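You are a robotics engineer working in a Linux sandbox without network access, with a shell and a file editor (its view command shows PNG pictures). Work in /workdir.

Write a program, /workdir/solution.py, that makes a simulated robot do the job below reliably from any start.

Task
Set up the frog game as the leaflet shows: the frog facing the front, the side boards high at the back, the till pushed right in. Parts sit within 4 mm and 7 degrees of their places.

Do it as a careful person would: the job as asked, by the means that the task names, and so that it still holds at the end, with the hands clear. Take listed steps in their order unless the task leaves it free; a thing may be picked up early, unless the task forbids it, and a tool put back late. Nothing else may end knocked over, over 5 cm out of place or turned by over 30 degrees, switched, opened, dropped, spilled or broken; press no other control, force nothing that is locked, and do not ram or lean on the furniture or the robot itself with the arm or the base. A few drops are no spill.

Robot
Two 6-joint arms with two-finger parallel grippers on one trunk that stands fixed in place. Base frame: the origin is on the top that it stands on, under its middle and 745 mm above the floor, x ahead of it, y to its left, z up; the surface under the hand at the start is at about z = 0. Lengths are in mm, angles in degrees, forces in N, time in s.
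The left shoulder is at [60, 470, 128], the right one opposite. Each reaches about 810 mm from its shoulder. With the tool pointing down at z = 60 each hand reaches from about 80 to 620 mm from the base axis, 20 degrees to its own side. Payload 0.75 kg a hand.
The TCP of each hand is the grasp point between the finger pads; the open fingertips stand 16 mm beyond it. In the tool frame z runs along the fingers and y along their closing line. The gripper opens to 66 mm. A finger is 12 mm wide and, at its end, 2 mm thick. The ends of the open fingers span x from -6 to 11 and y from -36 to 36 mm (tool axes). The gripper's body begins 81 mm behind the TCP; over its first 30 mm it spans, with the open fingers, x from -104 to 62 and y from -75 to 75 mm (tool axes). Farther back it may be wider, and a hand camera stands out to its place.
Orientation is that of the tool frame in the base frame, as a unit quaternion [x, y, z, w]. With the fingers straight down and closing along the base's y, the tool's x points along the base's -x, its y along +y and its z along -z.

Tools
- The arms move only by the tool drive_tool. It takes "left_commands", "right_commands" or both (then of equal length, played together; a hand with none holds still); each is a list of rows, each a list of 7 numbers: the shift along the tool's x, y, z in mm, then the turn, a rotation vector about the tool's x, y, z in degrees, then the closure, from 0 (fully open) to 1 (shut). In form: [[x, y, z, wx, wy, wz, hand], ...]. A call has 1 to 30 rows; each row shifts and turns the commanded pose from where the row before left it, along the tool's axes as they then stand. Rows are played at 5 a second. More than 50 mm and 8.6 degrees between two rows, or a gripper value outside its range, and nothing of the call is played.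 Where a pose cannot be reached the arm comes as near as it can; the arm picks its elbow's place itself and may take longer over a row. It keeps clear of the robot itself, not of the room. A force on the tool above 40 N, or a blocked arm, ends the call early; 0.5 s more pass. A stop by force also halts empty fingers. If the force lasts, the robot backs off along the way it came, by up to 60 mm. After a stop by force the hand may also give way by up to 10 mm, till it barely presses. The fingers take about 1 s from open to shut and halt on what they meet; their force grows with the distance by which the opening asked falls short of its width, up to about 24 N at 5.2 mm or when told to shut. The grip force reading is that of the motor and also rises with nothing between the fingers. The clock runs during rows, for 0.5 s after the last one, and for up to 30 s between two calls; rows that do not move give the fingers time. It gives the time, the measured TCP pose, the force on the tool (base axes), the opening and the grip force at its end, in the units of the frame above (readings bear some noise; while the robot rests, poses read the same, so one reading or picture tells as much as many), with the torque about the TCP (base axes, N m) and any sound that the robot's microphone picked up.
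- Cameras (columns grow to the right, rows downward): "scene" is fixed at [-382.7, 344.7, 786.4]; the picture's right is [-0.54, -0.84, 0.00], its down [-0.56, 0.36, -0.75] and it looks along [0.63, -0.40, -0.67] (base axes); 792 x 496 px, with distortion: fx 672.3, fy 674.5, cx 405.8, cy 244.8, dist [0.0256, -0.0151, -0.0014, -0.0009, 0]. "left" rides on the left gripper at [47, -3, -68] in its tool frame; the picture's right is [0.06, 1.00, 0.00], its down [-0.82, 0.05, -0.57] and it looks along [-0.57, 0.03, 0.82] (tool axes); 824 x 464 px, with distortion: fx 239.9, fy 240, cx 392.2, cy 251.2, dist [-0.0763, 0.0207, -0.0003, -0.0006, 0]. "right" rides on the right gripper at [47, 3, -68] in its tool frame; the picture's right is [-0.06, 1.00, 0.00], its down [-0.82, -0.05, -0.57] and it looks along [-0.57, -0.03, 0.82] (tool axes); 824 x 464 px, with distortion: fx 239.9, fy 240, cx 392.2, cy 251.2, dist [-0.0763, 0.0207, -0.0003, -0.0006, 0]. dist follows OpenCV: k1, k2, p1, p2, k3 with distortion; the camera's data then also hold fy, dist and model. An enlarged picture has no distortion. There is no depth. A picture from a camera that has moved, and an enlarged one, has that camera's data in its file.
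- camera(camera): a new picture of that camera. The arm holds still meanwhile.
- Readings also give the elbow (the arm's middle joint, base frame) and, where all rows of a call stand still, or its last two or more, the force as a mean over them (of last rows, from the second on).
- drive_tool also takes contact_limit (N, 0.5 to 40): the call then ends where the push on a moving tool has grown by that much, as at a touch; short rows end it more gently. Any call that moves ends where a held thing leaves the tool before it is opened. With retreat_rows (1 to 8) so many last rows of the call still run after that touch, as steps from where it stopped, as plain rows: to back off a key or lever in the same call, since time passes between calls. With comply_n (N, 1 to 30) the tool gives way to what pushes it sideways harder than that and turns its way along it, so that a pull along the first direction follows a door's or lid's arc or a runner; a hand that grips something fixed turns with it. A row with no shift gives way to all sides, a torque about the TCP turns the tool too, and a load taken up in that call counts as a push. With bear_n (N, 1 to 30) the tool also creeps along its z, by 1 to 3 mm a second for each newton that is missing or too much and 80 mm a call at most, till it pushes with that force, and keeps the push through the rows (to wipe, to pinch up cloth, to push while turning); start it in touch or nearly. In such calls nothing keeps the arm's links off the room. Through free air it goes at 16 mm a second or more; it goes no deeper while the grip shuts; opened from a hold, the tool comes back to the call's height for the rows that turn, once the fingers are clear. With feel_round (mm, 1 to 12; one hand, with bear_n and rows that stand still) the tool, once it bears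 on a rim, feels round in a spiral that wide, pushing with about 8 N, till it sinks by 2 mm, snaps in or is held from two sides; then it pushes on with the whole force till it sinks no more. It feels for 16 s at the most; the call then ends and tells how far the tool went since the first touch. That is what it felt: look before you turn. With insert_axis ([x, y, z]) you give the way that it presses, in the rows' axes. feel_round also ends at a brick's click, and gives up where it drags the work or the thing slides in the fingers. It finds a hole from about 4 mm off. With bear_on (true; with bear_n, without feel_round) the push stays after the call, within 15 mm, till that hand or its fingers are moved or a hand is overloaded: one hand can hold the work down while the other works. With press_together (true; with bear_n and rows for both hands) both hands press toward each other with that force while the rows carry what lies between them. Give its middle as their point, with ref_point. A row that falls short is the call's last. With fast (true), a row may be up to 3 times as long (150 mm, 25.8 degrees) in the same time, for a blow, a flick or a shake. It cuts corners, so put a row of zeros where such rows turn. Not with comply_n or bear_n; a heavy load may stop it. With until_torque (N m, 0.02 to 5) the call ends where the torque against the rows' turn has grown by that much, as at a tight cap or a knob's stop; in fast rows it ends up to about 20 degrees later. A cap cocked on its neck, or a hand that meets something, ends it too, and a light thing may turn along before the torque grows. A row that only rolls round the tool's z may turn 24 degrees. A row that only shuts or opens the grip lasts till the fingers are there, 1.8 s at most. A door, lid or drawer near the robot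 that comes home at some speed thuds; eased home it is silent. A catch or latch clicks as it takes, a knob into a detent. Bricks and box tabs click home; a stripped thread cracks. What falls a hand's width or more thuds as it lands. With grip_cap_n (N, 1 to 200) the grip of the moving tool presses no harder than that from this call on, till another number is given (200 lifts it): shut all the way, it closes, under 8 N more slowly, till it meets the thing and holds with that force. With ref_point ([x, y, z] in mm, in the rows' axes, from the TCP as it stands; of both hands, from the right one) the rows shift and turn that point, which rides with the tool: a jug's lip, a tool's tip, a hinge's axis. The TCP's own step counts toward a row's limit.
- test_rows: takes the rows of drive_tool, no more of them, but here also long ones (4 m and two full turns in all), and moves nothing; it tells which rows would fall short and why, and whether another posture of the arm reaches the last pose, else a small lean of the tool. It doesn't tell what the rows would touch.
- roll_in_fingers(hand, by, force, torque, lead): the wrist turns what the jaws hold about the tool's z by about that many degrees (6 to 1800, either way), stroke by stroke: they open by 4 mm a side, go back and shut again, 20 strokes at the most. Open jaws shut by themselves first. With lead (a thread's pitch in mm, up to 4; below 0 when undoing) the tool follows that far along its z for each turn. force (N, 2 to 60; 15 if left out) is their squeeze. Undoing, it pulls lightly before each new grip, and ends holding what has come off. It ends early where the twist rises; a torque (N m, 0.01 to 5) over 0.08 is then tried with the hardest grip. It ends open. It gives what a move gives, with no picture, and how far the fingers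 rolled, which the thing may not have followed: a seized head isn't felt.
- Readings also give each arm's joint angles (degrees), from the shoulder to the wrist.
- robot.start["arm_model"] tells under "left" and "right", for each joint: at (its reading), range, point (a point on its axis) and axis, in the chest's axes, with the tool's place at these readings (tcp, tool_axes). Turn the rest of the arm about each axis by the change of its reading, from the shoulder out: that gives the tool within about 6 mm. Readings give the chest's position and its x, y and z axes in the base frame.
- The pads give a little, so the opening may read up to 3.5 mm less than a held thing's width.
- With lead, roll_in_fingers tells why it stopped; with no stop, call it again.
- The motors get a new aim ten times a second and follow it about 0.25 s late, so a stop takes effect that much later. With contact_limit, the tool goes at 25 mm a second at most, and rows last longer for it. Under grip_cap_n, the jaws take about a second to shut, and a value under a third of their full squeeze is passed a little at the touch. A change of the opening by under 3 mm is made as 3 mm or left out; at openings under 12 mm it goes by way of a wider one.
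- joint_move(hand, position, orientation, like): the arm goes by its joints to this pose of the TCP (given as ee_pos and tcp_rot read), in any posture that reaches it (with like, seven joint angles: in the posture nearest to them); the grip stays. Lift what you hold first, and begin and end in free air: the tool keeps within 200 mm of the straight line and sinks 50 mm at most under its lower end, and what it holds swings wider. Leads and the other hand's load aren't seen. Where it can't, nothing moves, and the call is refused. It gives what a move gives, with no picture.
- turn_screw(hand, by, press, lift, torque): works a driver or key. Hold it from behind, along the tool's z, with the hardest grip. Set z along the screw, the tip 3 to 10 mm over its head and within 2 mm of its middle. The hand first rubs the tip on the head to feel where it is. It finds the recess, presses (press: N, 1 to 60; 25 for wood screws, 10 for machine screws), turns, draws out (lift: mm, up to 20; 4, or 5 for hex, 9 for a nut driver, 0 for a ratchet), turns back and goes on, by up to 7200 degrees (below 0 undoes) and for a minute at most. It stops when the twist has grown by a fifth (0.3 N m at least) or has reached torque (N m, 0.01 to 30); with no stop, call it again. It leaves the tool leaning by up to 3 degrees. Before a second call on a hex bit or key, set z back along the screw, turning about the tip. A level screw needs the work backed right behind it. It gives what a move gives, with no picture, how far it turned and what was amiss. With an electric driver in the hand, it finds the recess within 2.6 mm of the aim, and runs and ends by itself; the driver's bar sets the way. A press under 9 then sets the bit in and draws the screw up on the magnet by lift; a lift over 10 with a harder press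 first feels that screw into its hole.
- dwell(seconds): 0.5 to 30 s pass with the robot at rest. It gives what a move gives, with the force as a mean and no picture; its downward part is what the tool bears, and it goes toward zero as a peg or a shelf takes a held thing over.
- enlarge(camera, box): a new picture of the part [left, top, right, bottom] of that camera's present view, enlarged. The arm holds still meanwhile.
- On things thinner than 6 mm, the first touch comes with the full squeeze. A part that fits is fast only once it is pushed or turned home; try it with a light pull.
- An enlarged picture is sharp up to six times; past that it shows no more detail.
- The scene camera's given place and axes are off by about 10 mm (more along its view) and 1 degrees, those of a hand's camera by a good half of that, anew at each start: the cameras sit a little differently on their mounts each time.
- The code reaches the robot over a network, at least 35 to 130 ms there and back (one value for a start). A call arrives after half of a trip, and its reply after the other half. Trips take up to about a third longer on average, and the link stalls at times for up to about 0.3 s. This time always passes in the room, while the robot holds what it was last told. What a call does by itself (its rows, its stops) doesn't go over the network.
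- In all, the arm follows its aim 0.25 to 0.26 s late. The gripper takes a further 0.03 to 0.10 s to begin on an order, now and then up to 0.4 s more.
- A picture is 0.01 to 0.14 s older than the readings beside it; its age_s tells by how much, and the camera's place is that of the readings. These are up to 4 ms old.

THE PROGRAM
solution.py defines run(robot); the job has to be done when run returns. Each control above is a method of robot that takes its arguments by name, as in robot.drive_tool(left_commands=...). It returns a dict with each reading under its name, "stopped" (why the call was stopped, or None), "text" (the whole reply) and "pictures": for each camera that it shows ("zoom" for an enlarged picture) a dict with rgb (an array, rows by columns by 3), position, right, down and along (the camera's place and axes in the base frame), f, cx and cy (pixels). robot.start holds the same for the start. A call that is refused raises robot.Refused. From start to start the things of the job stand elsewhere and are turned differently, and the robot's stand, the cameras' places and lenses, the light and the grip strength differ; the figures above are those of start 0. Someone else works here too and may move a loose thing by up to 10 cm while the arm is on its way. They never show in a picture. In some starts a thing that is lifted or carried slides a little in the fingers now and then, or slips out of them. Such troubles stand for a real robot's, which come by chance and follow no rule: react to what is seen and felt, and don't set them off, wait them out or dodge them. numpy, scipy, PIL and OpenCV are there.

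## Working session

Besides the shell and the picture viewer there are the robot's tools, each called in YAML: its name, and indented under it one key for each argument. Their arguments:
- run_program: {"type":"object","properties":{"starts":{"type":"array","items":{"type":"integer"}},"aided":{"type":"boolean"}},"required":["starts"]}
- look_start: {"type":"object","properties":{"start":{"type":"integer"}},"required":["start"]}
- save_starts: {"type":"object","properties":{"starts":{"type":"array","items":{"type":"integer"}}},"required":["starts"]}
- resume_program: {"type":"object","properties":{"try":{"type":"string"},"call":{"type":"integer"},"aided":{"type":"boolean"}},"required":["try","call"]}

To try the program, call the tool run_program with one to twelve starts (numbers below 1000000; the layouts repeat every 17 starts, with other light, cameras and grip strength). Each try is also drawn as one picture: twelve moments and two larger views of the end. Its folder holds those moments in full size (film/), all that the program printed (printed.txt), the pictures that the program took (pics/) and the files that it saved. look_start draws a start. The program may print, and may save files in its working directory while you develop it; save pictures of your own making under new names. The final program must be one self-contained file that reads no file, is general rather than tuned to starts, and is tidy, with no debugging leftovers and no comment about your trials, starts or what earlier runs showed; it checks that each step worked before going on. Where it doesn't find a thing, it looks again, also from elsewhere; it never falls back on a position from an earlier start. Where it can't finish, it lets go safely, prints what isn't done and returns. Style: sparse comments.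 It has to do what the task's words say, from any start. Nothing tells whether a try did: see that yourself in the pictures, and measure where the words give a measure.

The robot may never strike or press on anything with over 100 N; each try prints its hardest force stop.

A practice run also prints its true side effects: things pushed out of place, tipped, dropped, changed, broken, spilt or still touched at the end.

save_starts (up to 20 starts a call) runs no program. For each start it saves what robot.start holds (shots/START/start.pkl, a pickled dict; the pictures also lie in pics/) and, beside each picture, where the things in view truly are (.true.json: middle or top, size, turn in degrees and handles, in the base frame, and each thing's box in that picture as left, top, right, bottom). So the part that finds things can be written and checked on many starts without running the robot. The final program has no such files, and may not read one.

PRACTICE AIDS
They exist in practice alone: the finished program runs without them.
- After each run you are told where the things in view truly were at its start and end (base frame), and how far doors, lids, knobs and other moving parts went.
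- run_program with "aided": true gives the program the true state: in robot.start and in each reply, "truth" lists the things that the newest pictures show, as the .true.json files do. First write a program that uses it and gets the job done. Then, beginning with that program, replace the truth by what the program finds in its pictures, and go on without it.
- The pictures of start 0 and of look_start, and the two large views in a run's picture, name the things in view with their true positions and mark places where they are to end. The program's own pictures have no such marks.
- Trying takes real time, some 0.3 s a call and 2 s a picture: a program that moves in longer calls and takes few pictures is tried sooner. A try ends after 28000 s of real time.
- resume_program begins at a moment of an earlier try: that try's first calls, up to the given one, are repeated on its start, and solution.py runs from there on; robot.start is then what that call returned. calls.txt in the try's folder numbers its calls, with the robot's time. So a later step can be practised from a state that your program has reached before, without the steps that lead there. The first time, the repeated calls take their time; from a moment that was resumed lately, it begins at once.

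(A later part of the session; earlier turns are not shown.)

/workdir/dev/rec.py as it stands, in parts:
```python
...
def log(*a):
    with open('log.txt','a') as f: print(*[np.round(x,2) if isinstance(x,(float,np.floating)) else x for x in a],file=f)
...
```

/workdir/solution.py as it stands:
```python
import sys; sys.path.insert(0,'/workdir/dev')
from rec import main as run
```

```bash
cd /workdir
ls runs/016_start1/v | tr '\n' ' '; grep -h -B3 -A3 STOP runs/016_start{40,59}/log.txt | cut -c1-420
```

```text
057_refit.jpg 060_refit.jpg 067_cabinet.jpg 074_cabinet.jpg 077_cabinet.jpg 084_refit.jpg 087_refit.jpg 095_cabinet.jpg 100_cabinet.jpg 103_cabinet.jpg 110_refit.jpg 113_refit.jpg 120_cabinet.jpg 123_cabinet.jpg 126_cabinet.jpg 133_refit.jpg 136_refit.jpg 143_cabinet.jpg 148_cabinet.jpg 155_cabinet.jpg 158_cabinet.jpg ===== paddle wheel
refit paddle wheel 0.77 [-1.84 -1.48 -0.26 -0.03  0.    0.39]
   [ 88 refit ]
STOP 89 right out of reach | t: 221.3
left_ee_pos: [218.3, 340.4, 242.0]
left_tcp_rot: [-0.025, 0.999, -0.001, -0.02]
left_contact_force: [0.3, 0.1, 0.8]
--
cabinet 0.84 [ 0.44  0.23  0.21  0.12  0.01 -0.08]
   [ 133 cabinet ]
===== right bridge
STOP 139 right stopped in row 7 (right hand): the force on the tool passed its limit at 47 N (the readings are from after the stop); the commanded pose is now the measured one | t: 358.2
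left_ee_pos: [216.5, 340.9, 238.0]
left_tcp_rot: [0.009, 0.999, -0.015, -0.037]
left_contact_force: [0.1, -0.2, 0.2]
```

```bash
cd /workdir && ls && wc -l src/* dev/*.py && cat build.sh && cat solution.py
```

```text
build.sh
dev
pics
runs
shots
solution.py
src
start0
tools
    80 src/a_base.py
    99 src/b_solid.py
   127 src/c_models.py
   256 src/d_vision.py
   185 src/e_arm.py
    93 src/f_calibrate.py
   261 src/g_game.py
    40 dev/ex.py
  1101 dev/fg.py
   115 dev/geo.py
    19 dev/kin.py
    22 dev/off.py
    39 dev/rec.py
    40 dev/survey.py
    32 dev/vz.py
  2509 total
#!/bin/bash
cd /workdir; cat src/[a-z]_*.py > dev/fg.py
import sys; sys.path.insert(0,'/workdir/dev')
from rec import main as run
```

```bash
cd /workdir && cat src/a_base.py src/b_solid.py src/c_models.py
```

```text
"""Sets up the frog game: frog, paddle wheel, bridges, back board, side boards, till.

Every part has a small solid model. Its edges are fitted to the hand cameras' pictures, both to
find the part and to steer it, in the fingers, onto its place on the cabinet.
"""
import cv2
import numpy as np
from scipy.spatial import ConvexHull
from scipy.spatial.transform import Rotation


# ---------------------------------------------------------------- poses (4 x 4, mm and degrees)

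def pose(p=(0, 0, 0), R=None):
    T = np.eye(4)
    T[:3, 3] = p
    if R is not None:
        T[:3, :3] = R
    return T


def shift(x=0.0, y=0.0, z=0.0):
    return pose((x, y, z))


def turn(x=0.0, y=0.0, z=0.0):
    return pose(R=Rotation.from_rotvec([x, y, z], degrees=True).as_matrix())


def to_pose(v):
    return shift(*v[:3]) @ turn(*v[3:])


def to_vec(T):
    return np.r_[T[:3, 3], Rotation.from_matrix(T[:3, :3]).as_rotvec(degrees=True)]


def inv(T):
    return pose(-T[:3, :3].T @ T[:3, 3], T[:3, :3].T)


def apply(T, P):
    return np.asarray(P, float) @ T[:3, :3].T + T[:3, 3]


def norm(v):
    return np.linalg.norm(v, axis=-1)


def unit(v):
    return v / np.maximum(norm(v), 1e-9)[..., None]


def wrap(angle):
    return (angle + 180) % 360 - 180


def yaw_of(T):
    return np.degrees(np.arctan2(T[1, 0] - T[0, 1], T[0, 0] + T[1, 1]))


def tilt_of(T):
    return np.degrees(np.arccos(np.clip(T[2, 2], -1, 1)))


def flat(x, y, yaw, z=0.0):
    c, s = np.cos(np.radians(yaw)), np.sin(np.radians(yaw))
    return np.array([[c, -s, 0, x], [s, c, 0, y], [0, 0, 1, z], [0, 0, 0, 1]])


def from_axes(origin, axes):
    u, _, vt = np.linalg.svd(np.transpose(axes))
    return pose(origin, u @ vt)


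def down(x, y, z, yaw=0.0, lean=0.0):
    """A tool pose with the fingers down; they point towards the camera's side by lean."""
    return flat(x, y, yaw, z) @ turn(y=180 + lean)


# ---------------------------------------------------------------- solid models

class Solid:
    """A convex piece of one colour, with points along its edges. Unseen pieces only hide others."""

    def __init__(self, points, colour, seen=True, creases=False, step=1.0):
        points = np.asarray(points, float)
        hull = ConvexHull(points)
        eq = hull.equations
        self.points, self.colour = points[hull.vertices], colour
        self.planes = eq[np.unique(np.round(eq, 4) + 0.0, axis=0, return_index=True)[1]]
        rows = []
        for i, (corners, others) in enumerate(zip(hull.simplices, hull.neighbors) if seen else ()):
            for k, j in enumerate(others):
                bend = eq[i, :3] @ eq[j, :3]
                if j < i or bend > 0.9999:
                    continue
                a, b = points[np.delete(corners, k)]
                n = max(1, int(norm(b - a) / step))
                along = a + (b - a) * ((np.arange(n) + 0.5) / n)[:, None]
                rest = np.r_[unit(b - a), eq[i, :3], eq[j, :3], creases and bend < 0.6]
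                rows.append(np.c_[along, np.tile(rest, (n, 1))])
        self.edges = np.vstack(rows) if rows else np.zeros((0, 13))


class Model:
    """Solids, and the rims of upright round holes in them: (x, y, radius, top, colour)."""

    def __init__(self, solids, holes=()):
        self.solids = solids
        self.planes = np.vstack([s.planes for s in solids])
        self.starts = np.cumsum([0] + [len(s.planes) for s in solids[:-1]])
        self.points = np.vstack([s.points for s in solids])
        edges = [s.edges for s in solids]
        colours = [np.full(len(s.edges), s.colour) for s in solids]
        for x, y, r, top, colour in holes:
            a = np.linspace(0, 2 * np.pi, max(24, int(6 * r)), endpoint=False)
            c, s, o = np.cos(a), np.sin(a), np.zeros(len(a))
            edges.append(np.c_[x + r * c, y + r * s, o + top, -s, c, o, o, o, o + 1, -c, -s, o, o])
            colours.append(np.full(len(a), colour))
        self.edges, self.colours = np.vstack(edges), np.concatenate(colours)
        self.rims = np.arange(len(self.edges)) >= sum(len(s.edges) for s in solids)
        self.solid_colours = np.array([s.colour for s in solids])
        self.skin = thinned(np.vstack([self.points, self.edges[:, :3]]), 10)
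        self.bounds = np.array([self.points.min(0), self.points.max(0)])

    def distance(self, P, most=30.0):
        """About how far the nearest of the points lies outside the model."""
        P = P[((P > self.bounds[0] - most) & (P < self.bounds[1] + most)).all(1)]
        gaps = (P @ self.planes[:, :3].T + self.planes[:, 3]).astype(np.float32)
        return np.maximum.reduceat(gaps, self.starts, axis=1).min(initial=most)

    def cast(self, origin, rays):
        """How far along each ray the model begins (inf: missed), and the colour there."""
        slope = (rays @ self.planes[:, :3].T).astype(np.float32)
        gap = (self.planes[:, :3] @ origin + self.planes[:, 3]).astype(np.float32)
        slope[slope == 0] = 1e-9
        t = -gap / slope
        enter = np.maximum.reduceat(np.where(slope < 0, t, -np.inf), self.starts, axis=1)
        leave = np.minimum.reduceat(np.where(slope > 0, t, np.inf), self.starts, axis=1)
        enter[(enter >= leave) | (enter <= 0)] = np.inf
        return enter.min(1), self.solid_colours[enter.argmin(1)]


def thinned(P, cell):
    return P[np.unique(np.round(P / cell), axis=0, return_index=True)[1]]


def filled(corners, step=15):
    """A grid of points between the eight corners of a box or wedge."""
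    c = corners.reshape(2, 2, 2, 3)
    for axis in range(3):
        a, b = c.take(0, axis), c.take(1, axis)
        c = np.linspace(a, b, int(norm(b - a).max() / step) + 2, axis=axis)
    return c.reshape(-1, 3)


def box(xs, ys, zs):
    return np.array([(x, y, z) for x in xs for y in ys for z in zs], float)


def slab(outline, axis, span):
    """A flat outline drawn out along an axis."""
    return np.vstack([np.insert(np.array(outline, float), axis, s, axis=1) for s in span])


def lathe(centre, axis, profile, n=12):
    """Rings (place along the axis, radius) round an axis through centre."""
    a = (np.arange(n) + 0.5) * 2 * np.pi / n
    ring = np.c_[np.cos(a), np.sin(a)]
    return np.vstack([slab(np.array(centre) + r * ring, axis, [s]) for s, r in profile])


def egg(centre, radii, lean=0.0):
    lat = np.radians(np.linspace(-78, 78, 7))
    ball = lathe((0, 0), 2, zip(np.sin(lat), np.cos(lat)), 14)
    return apply(shift(*centre) @ turn(x=lean), ball * radii)


# ---------------------------------------------------------------- the game's parts
# The cabinet's frame: origin on the table under its middle, x to its right, y to its back.

GREEN, BRASS, STEEL, RED, CREAM, WOOD, BROWN, BLACK = range(8)
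TABLE_TINT = (0.10, -0.10)
TOP = 62.0


def ramp(x, lo, hi):
    return np.clip((x - lo) / (hi - lo), 0, 1)


def tints(rgb):
    """Red and blue against green, and lightness, as logarithms."""
    R, G, B = np.moveaxis(np.log(rgb + 8), -1, 0)
    return R - G, B - G, G


def likeness(rgb, colour):
    """How well white-balanced pixels suit a colour, or one colour for each row, from 0 to 1."""
    if np.ndim(colour):
        out = np.zeros(rgb.shape[:-1], np.float32)
        for c in np.unique(colour):
            out[colour == c] = likeness(rgb[colour == c], c)
        return out
    r, b, light = tints(rgb)
    if colour == GREEN:
        return ramp(r, 0.0, -0.12) * ramp(b, -0.6, -0.45)
    if colour == BRASS:
        return ramp(b, -0.35, -0.55) * ramp(r, 0.6, 0.45)
    if colour == STEEL:
        return ramp(r - b, 0.16, 0.08) * ramp(r, -0.2, -0.12) * ramp(light, 3.6, 4.0)
    if colour == RED:
        return ramp(r, 0.22, 0.4) * ramp(b, -0.38, -0.24)
    if colour == CREAM:
        return ramp(r + b, -0.02, -0.07) * ramp(b, -0.42, -0.3) * ramp(r, -0.12, -0.04)
    if colour == WOOD:
        return ramp(b, -0.16, -0.26) * ramp(b, -0.7, -0.55) * ramp(r, 0.5, 0.38) * ramp(r, 0.02, 0.1)
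    if colour == BROWN:
        return ramp(r, 0.15, 0.3)
    return ramp(light, 4.5, 4.2) * ramp(np.abs(r), 0.25, 0.12)


def channel(x, y, yaw):
    """A brass post with a slot; (x, y) is the slot's closed end, which lies towards yaw."""
    cheeks = [slab([(3.5 * s, 0), (7.5 * s, 0), (7.5 * s, 32), (5 * s, 32), (3.5 * s, 29)], 0, (0, -8))
              for s in (-1, 1)]
    return [Solid(apply(flat(x, y, yaw, TOP), p), BRASS) for p in cheeks + [box((0, 2.5), (-7.5, 7.5), (0, 32))]]


def cabinet_model():
    solids = [Solid(box((-140, 140), (-110, 110), (TOP - 8, TOP)), GREEN),
              Solid(box((-140, 140), (-110, 110), (0, 7)), BROWN, creases=True)]
    for s in (-1, 1):
        solids += [Solid(lathe((s * x, y), 2, [(TOP, 3), (TOP + 9.5, 3), (TOP + 11.2, 1.5)]), BRASS)
                   for x, y in ((20, 35), (56, -60), (114, -60))]
        solids += channel(119.2 * s, 100.2, 90 - 90 * s) + channel(131.1, 87.2 * s, 90 * s)
        solids += channel(-131.1, 87.2 * s, 90 * s)
        fork = (19.2 * s, 22.8 * s)
        solids.append(Solid(box(fork, (-68.9, -51.1), (TOP, TOP + 21)), BRASS))
        solids += [Solid(slab(np.array([(3.6, 21), (8.9, 21), (8.9, 34), (5.1, 34), (3.6, 31)]) * (t, 1)
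                              + (-60, TOP), 0, fork), BRASS) for t in (-1, 1)]
        solids += [Solid(box((a * s, b * s), (-110, 110), (7, TOP - 8)), BROWN, creases=True)
                   for a, b in ((51.7, 58.5), (129, 140))]
    holes = ((-85, 45), (85, 45), (-85, -60), (0, -60), (85, -60))
    return Model(solids, [(x, y, 16.85, TOP, GREEN) for x, y in holes])


def frog_model():
    solids = [Solid(box((-27, 27), (-28, 28), (0, 12)), BRASS, creases=True),
              Solid(egg((0, 4, 26), (16, 22, 15)), BRASS),
              Solid(egg((0, -14.3, 46.7), (16.4, 16.6, 5.9), -31), BRASS),
              Solid(egg((0, -17, 33), (16, 15, 3), 10), BRASS),
              Solid(egg((0, -16, 39.5), (13.6, 10.7, 5.2)), BROWN, seen=False)]
    for s in (-1, 1):
        solids += [Solid(egg((16.6 * s, 16.5, 19), (6.3, 10.5, 7.5)), BRASS),
                   Solid(egg((8.9 * s, -11, 52.2), (4.2, 4.2, 4.2)), BRASS)]
    return Model(solids, [(20 * s, 0, 3.7, 12, BRASS) for s in (-1, 1)])


def wheel_model():
    paddles = [Solid(apply(turn(x=a), box((-17, 17), (-19, 19), (-1.5, 1.5))), BRASS) for a in (45, 135)]
    return Model(paddles + [Solid(lathe((0, 0), 0, [(-29, 3), (29, 3)]), STEEL)])


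def bridge_model():
    a = np.linspace(0, np.pi, 11)
    outer, inner = (np.vstack([(r, 0), np.c_[r * np.cos(a), 16 + r * np.sin(a)], (-r, 0)]) for r in (22.5, 19.5))
    solids = [Solid(slab(np.vstack([outer[k:k + 2], inner[k:k + 2]]), 1, (-9, 9)), STEEL) for k in range(12)]
    solids += [Solid(lathe((x, 0), 2, [(0, 8), (8, 8)], 20), STEEL, creases=True) for x in (-29, 29)]
    return Model(solids, [(x, 0, 3.6, 8, STEEL) for x in (-29, 29)])


def till_model():
    walls = (((-48, -44), (0, 84)), ((44, 48), (0, 84)), ((-48, 48), (0, 4)), ((-48, 48), (80, 84)))
    return Model([Solid(box(xs, ys, (0, 37)), WOOD) for xs, ys in walls] + [
        Solid(box((-48, 48), (0, 84), (0, 4)), WOOD),
        Solid(box((-58, 58), (-8, 0), (2, 42)), RED),
        Solid(lathe((0, 21.5), 1, [(-8, 4.5), (-18, 4.5)]), BRASS),
        Solid(lathe((0, 21.5), 1, [(-18, 9), (-28, 9)], 16), BRASS)])


def board_model(outline, colour):
    return Model([Solid(slab(outline, 1, (-3, 3)), colour)])


TIP, ROOT = box((-2.1, 8.3), (-0.1, 0.3), (16,)), box((-23.9, 20.4), (6, 26.8), (-45,))
KNUCKLE = box((-26, 22), (6, 38), (-45, -90))
FINGER = np.vstack([filled(np.stack([TIP, ROOT], 1), 8), filled(KNUCKLE)])
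HAND = np.vstack([filled(b, 20) for b in (box((-22, 22), (-75, 75), (-81, -105)), box((34, 64), (-20, 20), (-58, -100)),
                                          box((-104, 35), (-25, 25), (-98, -145)), box((-35, 35), (-35, 35), (-145, -220)))])


def finger_model(width):
    """The two fingers in the tool's frame. Only their ends are fitted."""
    between = lambda s: TIP + s * (ROOT - TIP)
    pieces = ((TIP, between(0.62)), (between(0.6), ROOT), (between(0.62), KNUCKLE))
    return Model([Solid((np.vstack(p) + (0, width / 2, 0)) * (1, s, 1), BLACK, seen=k == 0)
                  for s in (-1, 1) for k, p in enumerate(pieces)])


CABINET, FROG, WHEEL, BRIDGE, TILL = cabinet_model(), frog_model(), wheel_model(), bridge_model(), till_model()
BACK = board_model([(s * x, z) for s in (-1, 1) for x, z in ((118, 0), (118, 75), (90, 97), (45, 111), (0, 115))], CREAM)
SIDE = board_model([(-86, 0), (86, 0), (86, 75), (60, 75), (-86, 42)], RED)
MAST = Model([Solid(lathe((0, 0), 2, profile), BLACK, seen=False) for profile in ([(0, 48), (46, 48)], [(46, 32), (300, 32)])])
```

```bash
cd /workdir && cat src/d_vision.py src/e_arm.py
```

```text
# ---------------------------------------------------------------- fitting models to pictures

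class Frame:
    """A pose to be estimated. It is believed to within sigma, along and about its own axes."""

    def __init__(self, T, sigma=None):
        self.T, self.prior = T.copy(), T.copy()
        self.sigma = None if sigma is None else np.repeat(sigma, 6 // len(sigma)).astype(float)


def chained(frames):
    T = np.eye(4)
    for f in frames:
        T = T @ f.T
    return T


def camera_pose(picture):
    return from_axes(picture["position"], [picture[k] for k in ("right", "down", "along")])


class View:
    """A picture, the chain of frames that leads to its camera, and the things in it."""

    def __init__(self, picture, chain):
        self.rgb = cv2.GaussianBlur(picture["rgb"].astype(np.float32), (0, 0), 0.6)
        self.f = np.array([picture["f"], picture.get("fy", picture["f"])])
        self.c = np.array([picture["cx"], picture["cy"]])
        self.dist = np.array(picture.get("dist", np.zeros(5)), float)
        self.size = np.array(self.rgb.shape[1::-1])
        self.chain, self.things = chain, []

    def add(self, model, chain, fitted=True):
        self.things.append((model, chain, fitted))
        return self

    def pixels(self, uv):
        return cv2.remap(self.rgb, uv.astype(np.float32), None, cv2.INTER_LINEAR, borderMode=cv2.BORDER_REPLICATE)

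    def balance(self):
        """Balances the colours by the fingers (the first thing in view), then finely by the table."""
        model, chain, _ = self.things[0]
        ends = [s.points for s in model.solids if len(s.edges)]
        blend = np.random.default_rng(0).dirichlet(np.ones(8), 200)
        uv = self.project(apply(self.relative(chain), np.vstack([blend @ p for p in ends])))
        grey = self.pixels(uv[None])[0]
        self.rgb *= 32 / np.maximum(grey[grey.sum(1) < 2 * np.median(grey.sum(1))].mean(0), 5)
        r, b, light = tints(self.rgb[:self.size[1] // 2:4, ::4].reshape(-1, 3))
        seen, table = np.c_[r, b][light > 4], np.array(TABLE_TINT)
        for width in (0.06, 0.05, 0.04, 0.03, 0.03):
            weight = np.exp(-0.5 * (norm(seen - table) / width) ** 2)
            table = (weight @ seen + 20 * table) / (weight.sum() + 20)
        if weight.sum() > 0.06 * len(light) and norm(table - TABLE_TINT) < 0.13:
            self.rgb *= np.exp(1.08 * np.insert(TABLE_TINT - table, 1, 0)).astype(np.float32)

    def relative(self, chain):
        return inv(chained(self.chain)) @ chained(chain)

    def project(self, P):
        xy = P[:, :2] / np.maximum(P[:, 2:], 1.0)
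        x, y = xy.T
        k1, k2, p1, p2, k3 = self.dist
        r2 = x * x + y * y
        q = np.minimum(r2, 6.0)
        xy = xy * (1 + q * (k1 + q * (k2 + q * k3)))[:, None]
        xy += np.c_[2 * p1 * x * y + p2 * (q + 2 * x * x), p1 * (q + 2 * y * y) + 2 * p2 * x * y]
        return xy * self.f + self.c

    def rays(self, uv):
        uv = np.asarray(uv, float).reshape(-1, 2)
        P = np.c_[(uv - self.c) / self.f, np.ones(len(uv))]
        for _ in range(8 if self.dist.any() else 0):
            P[:, :2] += (uv - self.project(P)) / self.f
        return P

    def at_height(self, uv, z):
        """Where the rays through these pixels pass the height z."""
        C = chained(self.chain)
        d = self.rays(uv) @ C[:3, :3].T
        return C[:3, 3] + d * ((z - C[2, 3]) / np.minimum(d[:, 2], -0.05))[:, None]

    def silhouettes(self, model, T):
        """The outline in the picture and the colour of each solid, the lowest first."""
        camera, out = inv(chained(self.chain)), []
        for solid in sorted(model.solids, key=lambda s: (s.points @ T[2, :3]).max()):
            P = apply(camera @ T, solid.points)
            if P[:, 2].max() > 10:
                uv = np.clip(self.project(P), -2000, 3000).astype(np.float32)
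                out.append((cv2.convexHull(uv)[:, 0], solid.colour))
        return out

    def inside(self, uv, margin=3):
        return ((uv > margin) & (uv < self.size - 1 - margin)).all(1)

    def cast(self, rays):
        """Depth, colour and index of the nearest modelled thing along each ray."""
        depth = np.full(len(rays), np.inf)
        colour, index = np.full(len(rays), -1), np.full(len(rays), -1)
        for k, (model, chain, _) in enumerate(self.things):
            T = inv(self.relative(chain))
            t, c = model.cast(T[:3, 3], rays @ T[:3, :3].T)
            near = t < depth
            depth[near], colour[near], index[near] = t[near], c[near], k
        return depth, colour, index

    def outline(self, model, chain, most=400):
        """The model's visible edge points: place, outward normal in the picture, colour, crease."""
        T = self.relative(chain)
        E = model.edges
        sight = inv(T)[:3, 3] - E[:, :3]
        a, b = (E[:, 6:9] * sight).sum(1) > 0, (E[:, 9:12] * sight).sum(1) > 0
        crease = a & b & (E[:, 12] > 0)
        P = apply(T, E[:, :3])
        uv = self.project(P)
        k = np.flatnonzero(((a != b) | crease) & (P[:, 2] > 15) & self.inside(uv))
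        cell = 2.0
        while True:
            k = k[np.unique((uv[k] // cell) @ [1, 4096], return_index=True)[1]]
            if len(k) <= 1.5 * most:
                break
            cell *= 1.5
        E, P, uv, crease, colour = E[k], P[k], uv[k], crease[k], model.colours[k]
        along = self.project(P + 0.1 * E[:, 3:6] @ T[:3, :3].T) - uv
        normal = unit(along[:, ::-1] * [1, -1])
        out = self.project(P + 0.1 * (E[:, 6:9] + E[:, 9:12]) @ T[:3, :3].T) - uv
        normal *= np.where((out * normal).sum(1) < 0, -1, 1)[:, None]
        keep = norm(along) > 0.03 * self.f[0] / P[:, 2]
        keep &= self.cast(P / P[:, 2:])[0] > P[:, 2] - 0.5
        depth, beyond, _ = self.cast(self.rays(uv + 1.5 * normal))
        rim = model.rims[k]
        keep &= crease | rim | ((depth > P[:, 2] - 0.5) & (beyond != colour))
        return E[keep, :3], normal[keep], colour[keep], crease[keep]

    def match(self, model, chain, reach, most=400):
        """Looks along each edge point's normal for the edge in the picture."""
        P, normal, colour, crease = self.outline(model, chain, most)
        if len(P) == 0:
            return P, normal, np.zeros((0, 2)), np.zeros(0)
        uv = self.project(apply(self.relative(chain), P))
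        offsets = np.arange(-np.ceil(reach) - 4, np.ceil(reach) + 5)
        at = uv[:, None] + offsets[:, None] * normal[:, None]
        strip = sum(self.pixels(at + s * normal[:, None, ::-1] * [1, -1]) for s in (-1, 0, 1)) / 3
        inner, outer = strip[:, 1:-5], strip[:, 5:-1]
        slope = norm(strip[:, 4:-2] - strip[:, 2:-4])
        contrast = slope / (np.maximum(norm(inner), norm(outer)) + 20)
        own, other = likeness(inner, colour), likeness(outer, colour)
        agrees = np.where(crease[:, None], np.minimum(own, other), own * (1 - 0.8 * other))
        offsets = offsets[3:-3]
        quality = np.minimum(contrast / 0.1, 1) * agrees
        peak = (slope[:, 1:-1] >= slope[:, :-2]) & (slope[:, 1:-1] > slope[:, 2:])
        score = quality[:, 1:-1] * peak * np.exp(-0.7 * (offsets[1:-1] / reach) ** 2)
        i, j = np.arange(len(P)), score.argmax(1) + 1
        lo, mid, hi = slope[i, j - 1], slope[i, j], slope[i, j + 1]
        found = offsets[j] + np.clip(0.5 * (hi - lo) / np.maximum(2 * mid - lo - hi, 1e-6), -0.5, 0.5)
        weight = quality[i, j] * (score[i, j - 1] > 0.08)
        return P, normal, uv + found[:, None] * normal, weight


def fit(views, reaches=(12, 6, 3, 2), most=400):
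    """Moves all free frames till the models' edges lie on those in the pictures.

    Returns, by model, the share of its visible edge points that were met, and their number.
    """
    frames = []
    for v in views:
        for f in v.chain + [f for _, chain, fitted in v.things if fitted for f in chain]:
            if f.sigma is not None and f not in frames:
                frames.append(f)
    slot = {f: slice(6 * k, 6 * k + 6) for k, f in enumerate(frames)}
    for reach in reaches:
        matches = [(v, model, chain, *v.match(model, chain, reach, most))
                   for v in views for model, chain, fitted in v.things if fitted]
        for width in (0.6 * reach, 0.4 * reach, 0.25 * reach, 0.25 * reach):
            H, g = np.zeros((6 * len(frames),) * 2), np.zeros(6 * len(frames))
            met = {}
            for v, model, chain, P, normal, target, weight in matches:
                Q = apply(v.relative(chain), P)
                uv = v.project(Q)
                miss = ((target - uv) * normal).sum(1)
                met.setdefault(model, []).extend((np.abs(miss) < 1.2) & (weight > 0.15))
                grad = np.stack([((v.project(Q + d) - uv) * normal).sum(1) for d in np.eye(3) * 0.01], 1) * 100
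                J = np.zeros((len(P), len(g)))
                for sign, links in ((1, chain), (-1, v.chain)):
                    for k, f in enumerate(links):
                        if f in slot:
                            T = inv(v.relative(links[:k + 1]))
                            d = grad @ T[:3, :3].T
                            J[:, slot[f]] += sign * np.c_[d, np.radians(np.cross(apply(T, Q), d))]
                w = weight / (1 + (miss / (width + 0.3)) ** 2) ** 2 / (1 + 0.5 * width) ** 2
                H += J.T @ (J * w[:, None])
                g += J.T @ (miss * w)
            for f in frames:
                H[slot[f], slot[f]] += np.diag(f.sigma ** -2)
                g[slot[f]] += to_vec(inv(f.T) @ f.prior) / f.sigma ** 2
            step = np.linalg.solve(H, g) if frames else g
            for f in frames:
                f.T = f.T @ to_pose(step[slot[f]])
    for f in frames:
        f.spread = np.sqrt(np.diag(np.linalg.inv(H))[slot[f]])
    return {model: (np.mean(m) if m else 0.0, len(m)) for model, m in met.items()}


def paint(canvas, outline, value):
    cv2.fillConvexPoly(canvas, np.round(outline * 16).astype(np.int32), value, shift=4)


def search(view, model, rests=(np.eye(4),), yaws=range(0, 360, 15), allowed=lambda p: True, seeds=6):
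    """Poses on the table at which the model's silhouette covers its colours, the best first."""
    clear = np.ones(view.rgb.shape[:2], np.float32)
    for other, chain, _ in view.things:
        for outline, _ in view.silhouettes(other, chained(chain)):
            paint(clear, outline, 0)
    maps = {c: likeness(view.rgb, c).astype(np.float32) * clear for c in set(model.solid_colours)}
    middle = (model.points.min(0) + model.points.max(0)) / 2
    height = apply(rests[0], middle)[2]
    scale = view.f[0] / (chained(view.chain)[2, 3] - height)
    size = scale * norm(np.ptp(model.points, axis=0))
    main = model.solid_colours[0]
    heat = cv2.blur(cv2.GaussianBlur(maps[main], (0, 0), size / 8), (3, 3)) - 1.2 * cv2.blur(maps[main], (int(1.3 * size),) * 2)
    peaks = np.argwhere((heat == cv2.dilate(heat, np.ones((int(size / 3) + 1,) * 2))) & (heat > 0.04))
    peaks = sorted(peaks, key=lambda p: -heat[tuple(p)])
    places = [p for p in view.at_height(np.array(peaks)[:, ::-1], height) if allowed(p)] if peaks else []
    shrink = min(1.0, 60 / size)
    maps = {c: cv2.resize(m, None, fx=shrink, fy=shrink, interpolation=cv2.INTER_AREA) for c, m in maps.items()}
    clear = cv2.resize(clear, None, fx=shrink, fy=shrink, interpolation=cv2.INTER_AREA)
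    play = int(size * shrink / 4) + 2

    def slide(T):
        pieces = [((outline + 0.5) * shrink - 0.5, c) for outline, c in view.silhouettes(model, T)]
        if not pieces:
            return -1, T
        corners = np.vstack([outline for outline, _ in pieces])
        corner, span = np.floor(corners.min(0)) - 4, np.ceil(np.ptp(corners, axis=0)).astype(int) + 9
        if span.max() > 400:
            return -1, T
        labels = np.full(span[::-1], 255, np.uint8)
        for outline, c in pieces:
            paint(labels, outline - corner, int(c))
        ring = (cv2.erode(labels, np.ones((7, 7))) < 255) & (labels == 255)
        crop = lambda m: cv2.warpAffine(m, np.c_[np.eye(2), play - corner], tuple(span + 2 * play))
        overlap = lambda m, mask: cv2.matchTemplate(crop(m), mask.astype(np.float32), cv2.TM_CCORR)
        score = sum(2 * overlap(m, labels == c) for c, m in maps.items())
        score -= overlap(clear, labels < 255) + overlap(maps[main], ring)
        best = np.array(np.unravel_index(score.argmax(), score.shape))[::-1] - play
        centre = view.project(apply(inv(chained(view.chain)) @ T, [middle]))
        a, b = view.at_height(np.r_[centre, centre + best / shrink], apply(T, middle)[2])
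        return score.max() / (labels < 255).sum(), shift(*(b - a)) @ T

    found = []
    for x, y, _ in places[:seeds]:
        poses = [flat(0, 0, yaw) @ rest for rest in rests for yaw in yaws]
        tries = [slide(shift(*np.subtract((x, y), apply(T, middle)[:2])) @ T) for T in poses]
        found += [slide(T) for _, T in sorted(tries, key=lambda t: -t[0])[:6]]
    return sorted(found, key=lambda t: -t[0])


# ---------------------------------------------------------------- the arms

JOINTS = [0, 1, 3, 4, 5, 6]
OPEN = 66.0


class Trouble(Exception):
    """A step has not worked."""


class Arm:
    """One arm. Its poses are the true ones: the read joint angles plus calibrated offsets."""

    def __init__(self, robot, hand):
        start, model = robot.start, robot.start["arm_model"][hand]
        self.robot, self.hand, self.side = robot, hand, 1 if hand == "left" else -1
        chest = from_axes(start["chest position"], start["chest axes"])
        self.links, last = [], np.eye(4)
        for j in JOINTS:
            axis = Rotation.align_vectors([model["axis"][j]], [[0, 0, 1]])[0].as_matrix()
            joint = chest @ pose(model["point"][j], axis)
            self.links.append(inv(last) @ joint @ flat(0, 0, -model["at"][j]))
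            last = joint
        self.links.append(inv(last) @ chest @ from_axes(model["tcp"], model["tool_axes"]))
        self.home, self.limits = np.array(model["at"])[JOINTS], np.array(model["range"])[JOINTS]
        self.misreadings = [Frame(np.eye(4), [1e-3] * 5 + [2.5]) for _ in JOINTS]
        self.offsets, self.bias, self.lead = np.zeros(6), np.zeros(6), np.zeros(6)
        self.opening, self.command, self.anchored = OPEN, None, False
        self.held, self.hold = None, None
        self.read(start)
        self.aim = self.q
        self.given_mount = inv(self.read_pose) @ camera_pose(start["pictures"][hand])
        self.mount = Frame(self.given_mount, (5, 0.6))

    def frames(self, q):
        out = [np.eye(4)]
        for link, angle in zip(self.links, np.r_[q, 0]):
            out.append(out[-1] @ link @ flat(0, 0, angle))
        return np.array(out[1:])

    def fk(self, q):
        return self.frames(q)[-1]

    def ik(self, T, q):
        for _ in range(40):
            F = self.frames(q)
            axes = F[:6, :3, 2]
            J = np.c_[np.radians(np.cross(axes, F[6, :3, 3] - F[:6, :3, 3])), 4 * axes].T
            miss = np.r_[T[:3, 3] - F[6, :3, 3], 4 * to_vec(T @ inv(F[6]))[3:]]
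            if norm(miss) < 1e-3:
                break
            step = np.linalg.solve(J.T @ J + 1e-3 * np.eye(6), J.T @ miss)
            q = q + step / max(1, np.abs(step).max() / 20)
        return q

    def solve(self, T):
        """The joint angles for a pose, or None where the arm doesn't reach it with ease."""
        rolled = T @ turn(z=yaw_of(inv(T) @ self.fk(self.home)))
        q = wrap(self.ik(T, self.ik(rolled, self.home)))
        F = self.frames(q)
        free = np.minimum(q - self.offsets - self.limits[:, 0], self.limits[:, 1] - q + self.offsets).min()
        if norm(to_vec(inv(T) @ F[6])) < 0.1 and free > 4 and norm(F[4, :3, 3] - F[1, :3, 3]) < 598:
            return q

    def bearing(self, p):
        d = np.subtract(p[:2], self.links[0][:2, 3])
        return np.degrees(np.arctan2(d[1], d[0]))

    def gaze(self, target, distance, yaw, lean=0.0):
        """The pose that has the target in the clear part of the picture. At yaw 0 it looks out along the arm."""
        bearing = self.bearing(target)
        T = down(0, 0, 0, bearing + self.side * yaw, lean)
        T = shift(*(target - apply(T, np.array([47, 0, -68]) + distance * np.array([-0.24, 0, 0.97])))) @ T
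        for _ in range(12):
            if self.solve(T) is not None:
                break
            T = shift(*apply(flat(0, 0, bearing), (-15, 0, 0))) @ T
        return T

    def read(self, reply):
        value = lambda name: reply[f"{self.hand}_{name}"]
        self.q = np.array(value("joint angles"))[JOINTS] + self.offsets
        self.width, self.force = value("width"), np.array(value("contact_force"))
        self.locate(pose(value("ee_pos"), Rotation.from_quat(value("tcp_rot")).as_matrix()))

    def locate(self, read_pose):
        self.read_pose = read_pose
        self.q = self.ik(read_pose, self.q - self.offsets) + self.offsets
        self.T = self.fk(self.q)

    def adopt_calibration(self):
        change = np.array([to_vec(f.T)[5] for f in self.misreadings]) - self.offsets
        self.offsets, self.aim, self.q = self.offsets + change, self.aim + change, self.q + change
        self.T = self.fk(self.q)

    def chain(self):
        """The frames that lead to the tool, with each joint's offset free."""
        frames = []
        for link, angle, misreading in zip(self.links, self.q - self.offsets, self.misreadings):
            frames += [Frame(link @ flat(0, 0, angle)), misreading]
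        return frames + [Frame(self.links[-1])]

    def order(self, q, shake=0.0):
        """The pose to command for these joint angles, allowing for the joints' sag and friction."""
        F = self.frames(q)
        load = np.array([0.7, 0.95, 0.45]) @ np.cross(F[1, :3, 2], F[[2, 4, 6], :3, 3] - F[1, :3, 3])[:, 2]
        sag = np.array([0, -0.00142 * load, 0.4, 0, 0, 0])
        friction = np.array([0.13, 0.2 + 0.0007 * abs(load), 0.38, 0.11, 0.16, 0.19])
        wobble = shake * (friction + 0.12) * [1, 1, -1, 1, 1, 1]
        return self.fk(q - self.offsets - sag + self.bias + self.lead * friction + wobble)

    def anchor(self):
        """Rows are steps from the commanded pose, so that pose has to be set outright first."""
        T = self.order(self.aim)
        self.read(self.robot.joint_move(hand=self.hand, position=T[:3, 3].tolist(),
                                        orientation=Rotation.from_matrix(T[:3, :3]).as_quat().tolist()))
        self.command, self.anchored = T, True

    def play(self, path, shake=0.0, **options):
        """Runs through joint angles, a row each. Returns why it stopped early, or None."""
        rows = []
        for q, amount in zip(path, np.broadcast_to(shake, len(path))):
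            self.lead = np.clip(self.lead + 10 * (q - self.aim), -1, 1) * (amount == 0)
            self.aim = q
            step = inv(self.command) @ self.order(q, amount)
            size = to_vec(step)
            n = int(max(norm(size[:3]) / 45, norm(size[3:]) / 8)) + 1
            for left in range(n, 0, -1):
                row = to_vec(step) / left
                step, self.command = inv(to_pose(row)) @ step, self.command @ to_pose(row)
                rows.append(row.tolist() + [float(1 - self.opening / OPEN)])
        for k in range(0, len(rows), 30):
            reply = self.robot.drive_tool(**{self.hand + "_commands": rows[k:k + 30]}, **options)
            self.read(reply)
            if reply["stopped"] or "out of reach" in reply["text"]:
                self.command, self.aim, self.lead, self.anchored = self.read_pose, self.q, np.zeros(6), False
                return reply["stopped"] or "out of reach"

    def line(self, goal, step, start=None):
        """Joint angles along a straight line of the TCP, starting and ending gently."""
        a, b = self.aim if start is None else start, self.solve(goal)
        if b is None:
            raise Trouble(f"the {self.hand} arm does not reach")
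        p, d = self.fk(a)[:3, 3], goal[:3, 3] - self.fk(a)[:3, 3]
        n = int(1.5 * max(norm(d), 5 * np.abs(b - a).max()) / step) + 1
        path = []
        for s in 0.5 - 0.5 * np.cos(np.pi * np.arange(1, n + 1) / n):
            q = a + s * (b - a)
            path.append(self.ik(pose(p + s * d, self.fk(q)[:3, :3]), q))
        return path + [b]

    def go(self, goal, step=35, **options):
        return self.play(self.line(goal, step), **options)

    def settle(self, q, miss=None, tolerance=1.0, rounds=3):
        """Shakes the joints free of their friction, and learns their sag, till they stand at q."""
        miss = miss or (lambda: norm(self.T[:3, 3] - self.fk(q)[:3, 3]) / 2)
        for _ in range(rounds):
            shake = np.repeat(np.linspace(1.7, 0.5, 10) * np.tile([-1, 1], 5), 2)
            stopped = self.play([q] * 21, np.r_[shake, 0])
            if stopped:
                return stopped
            self.bias = self.bias + 0.7 * (q - self.q)
            if miss() < tolerance:
                break

    def grip(self, opening, **options):
        self.opening = opening
        return self.play([self.aim] * 7, **options)

    def body(self, opening=None):
        """Points on the hand, and on what it holds, in the tool's frame."""
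        half = (self.width if opening is None else opening) / 2
        points = [HAND] + [(FINGER + (0, half, 0)) * (1, s, 1) for s in (-1, 1)]
        return np.vstack(points + ([apply(self.hold, self.held.model.skin)] if self.held else []))

    def look(self):
        picture = self.robot.camera(camera=self.hand)["pictures"][self.hand]
        self.locate(camera_pose(picture) @ inv(self.given_mount))
        view = View(picture, [Frame(self.T, (0.7, 0.15)), Frame(self.mount.T)])
        view.add(finger_model(self.width), view.chain[:1], fitted=False)
        view.balance()
        return view
```

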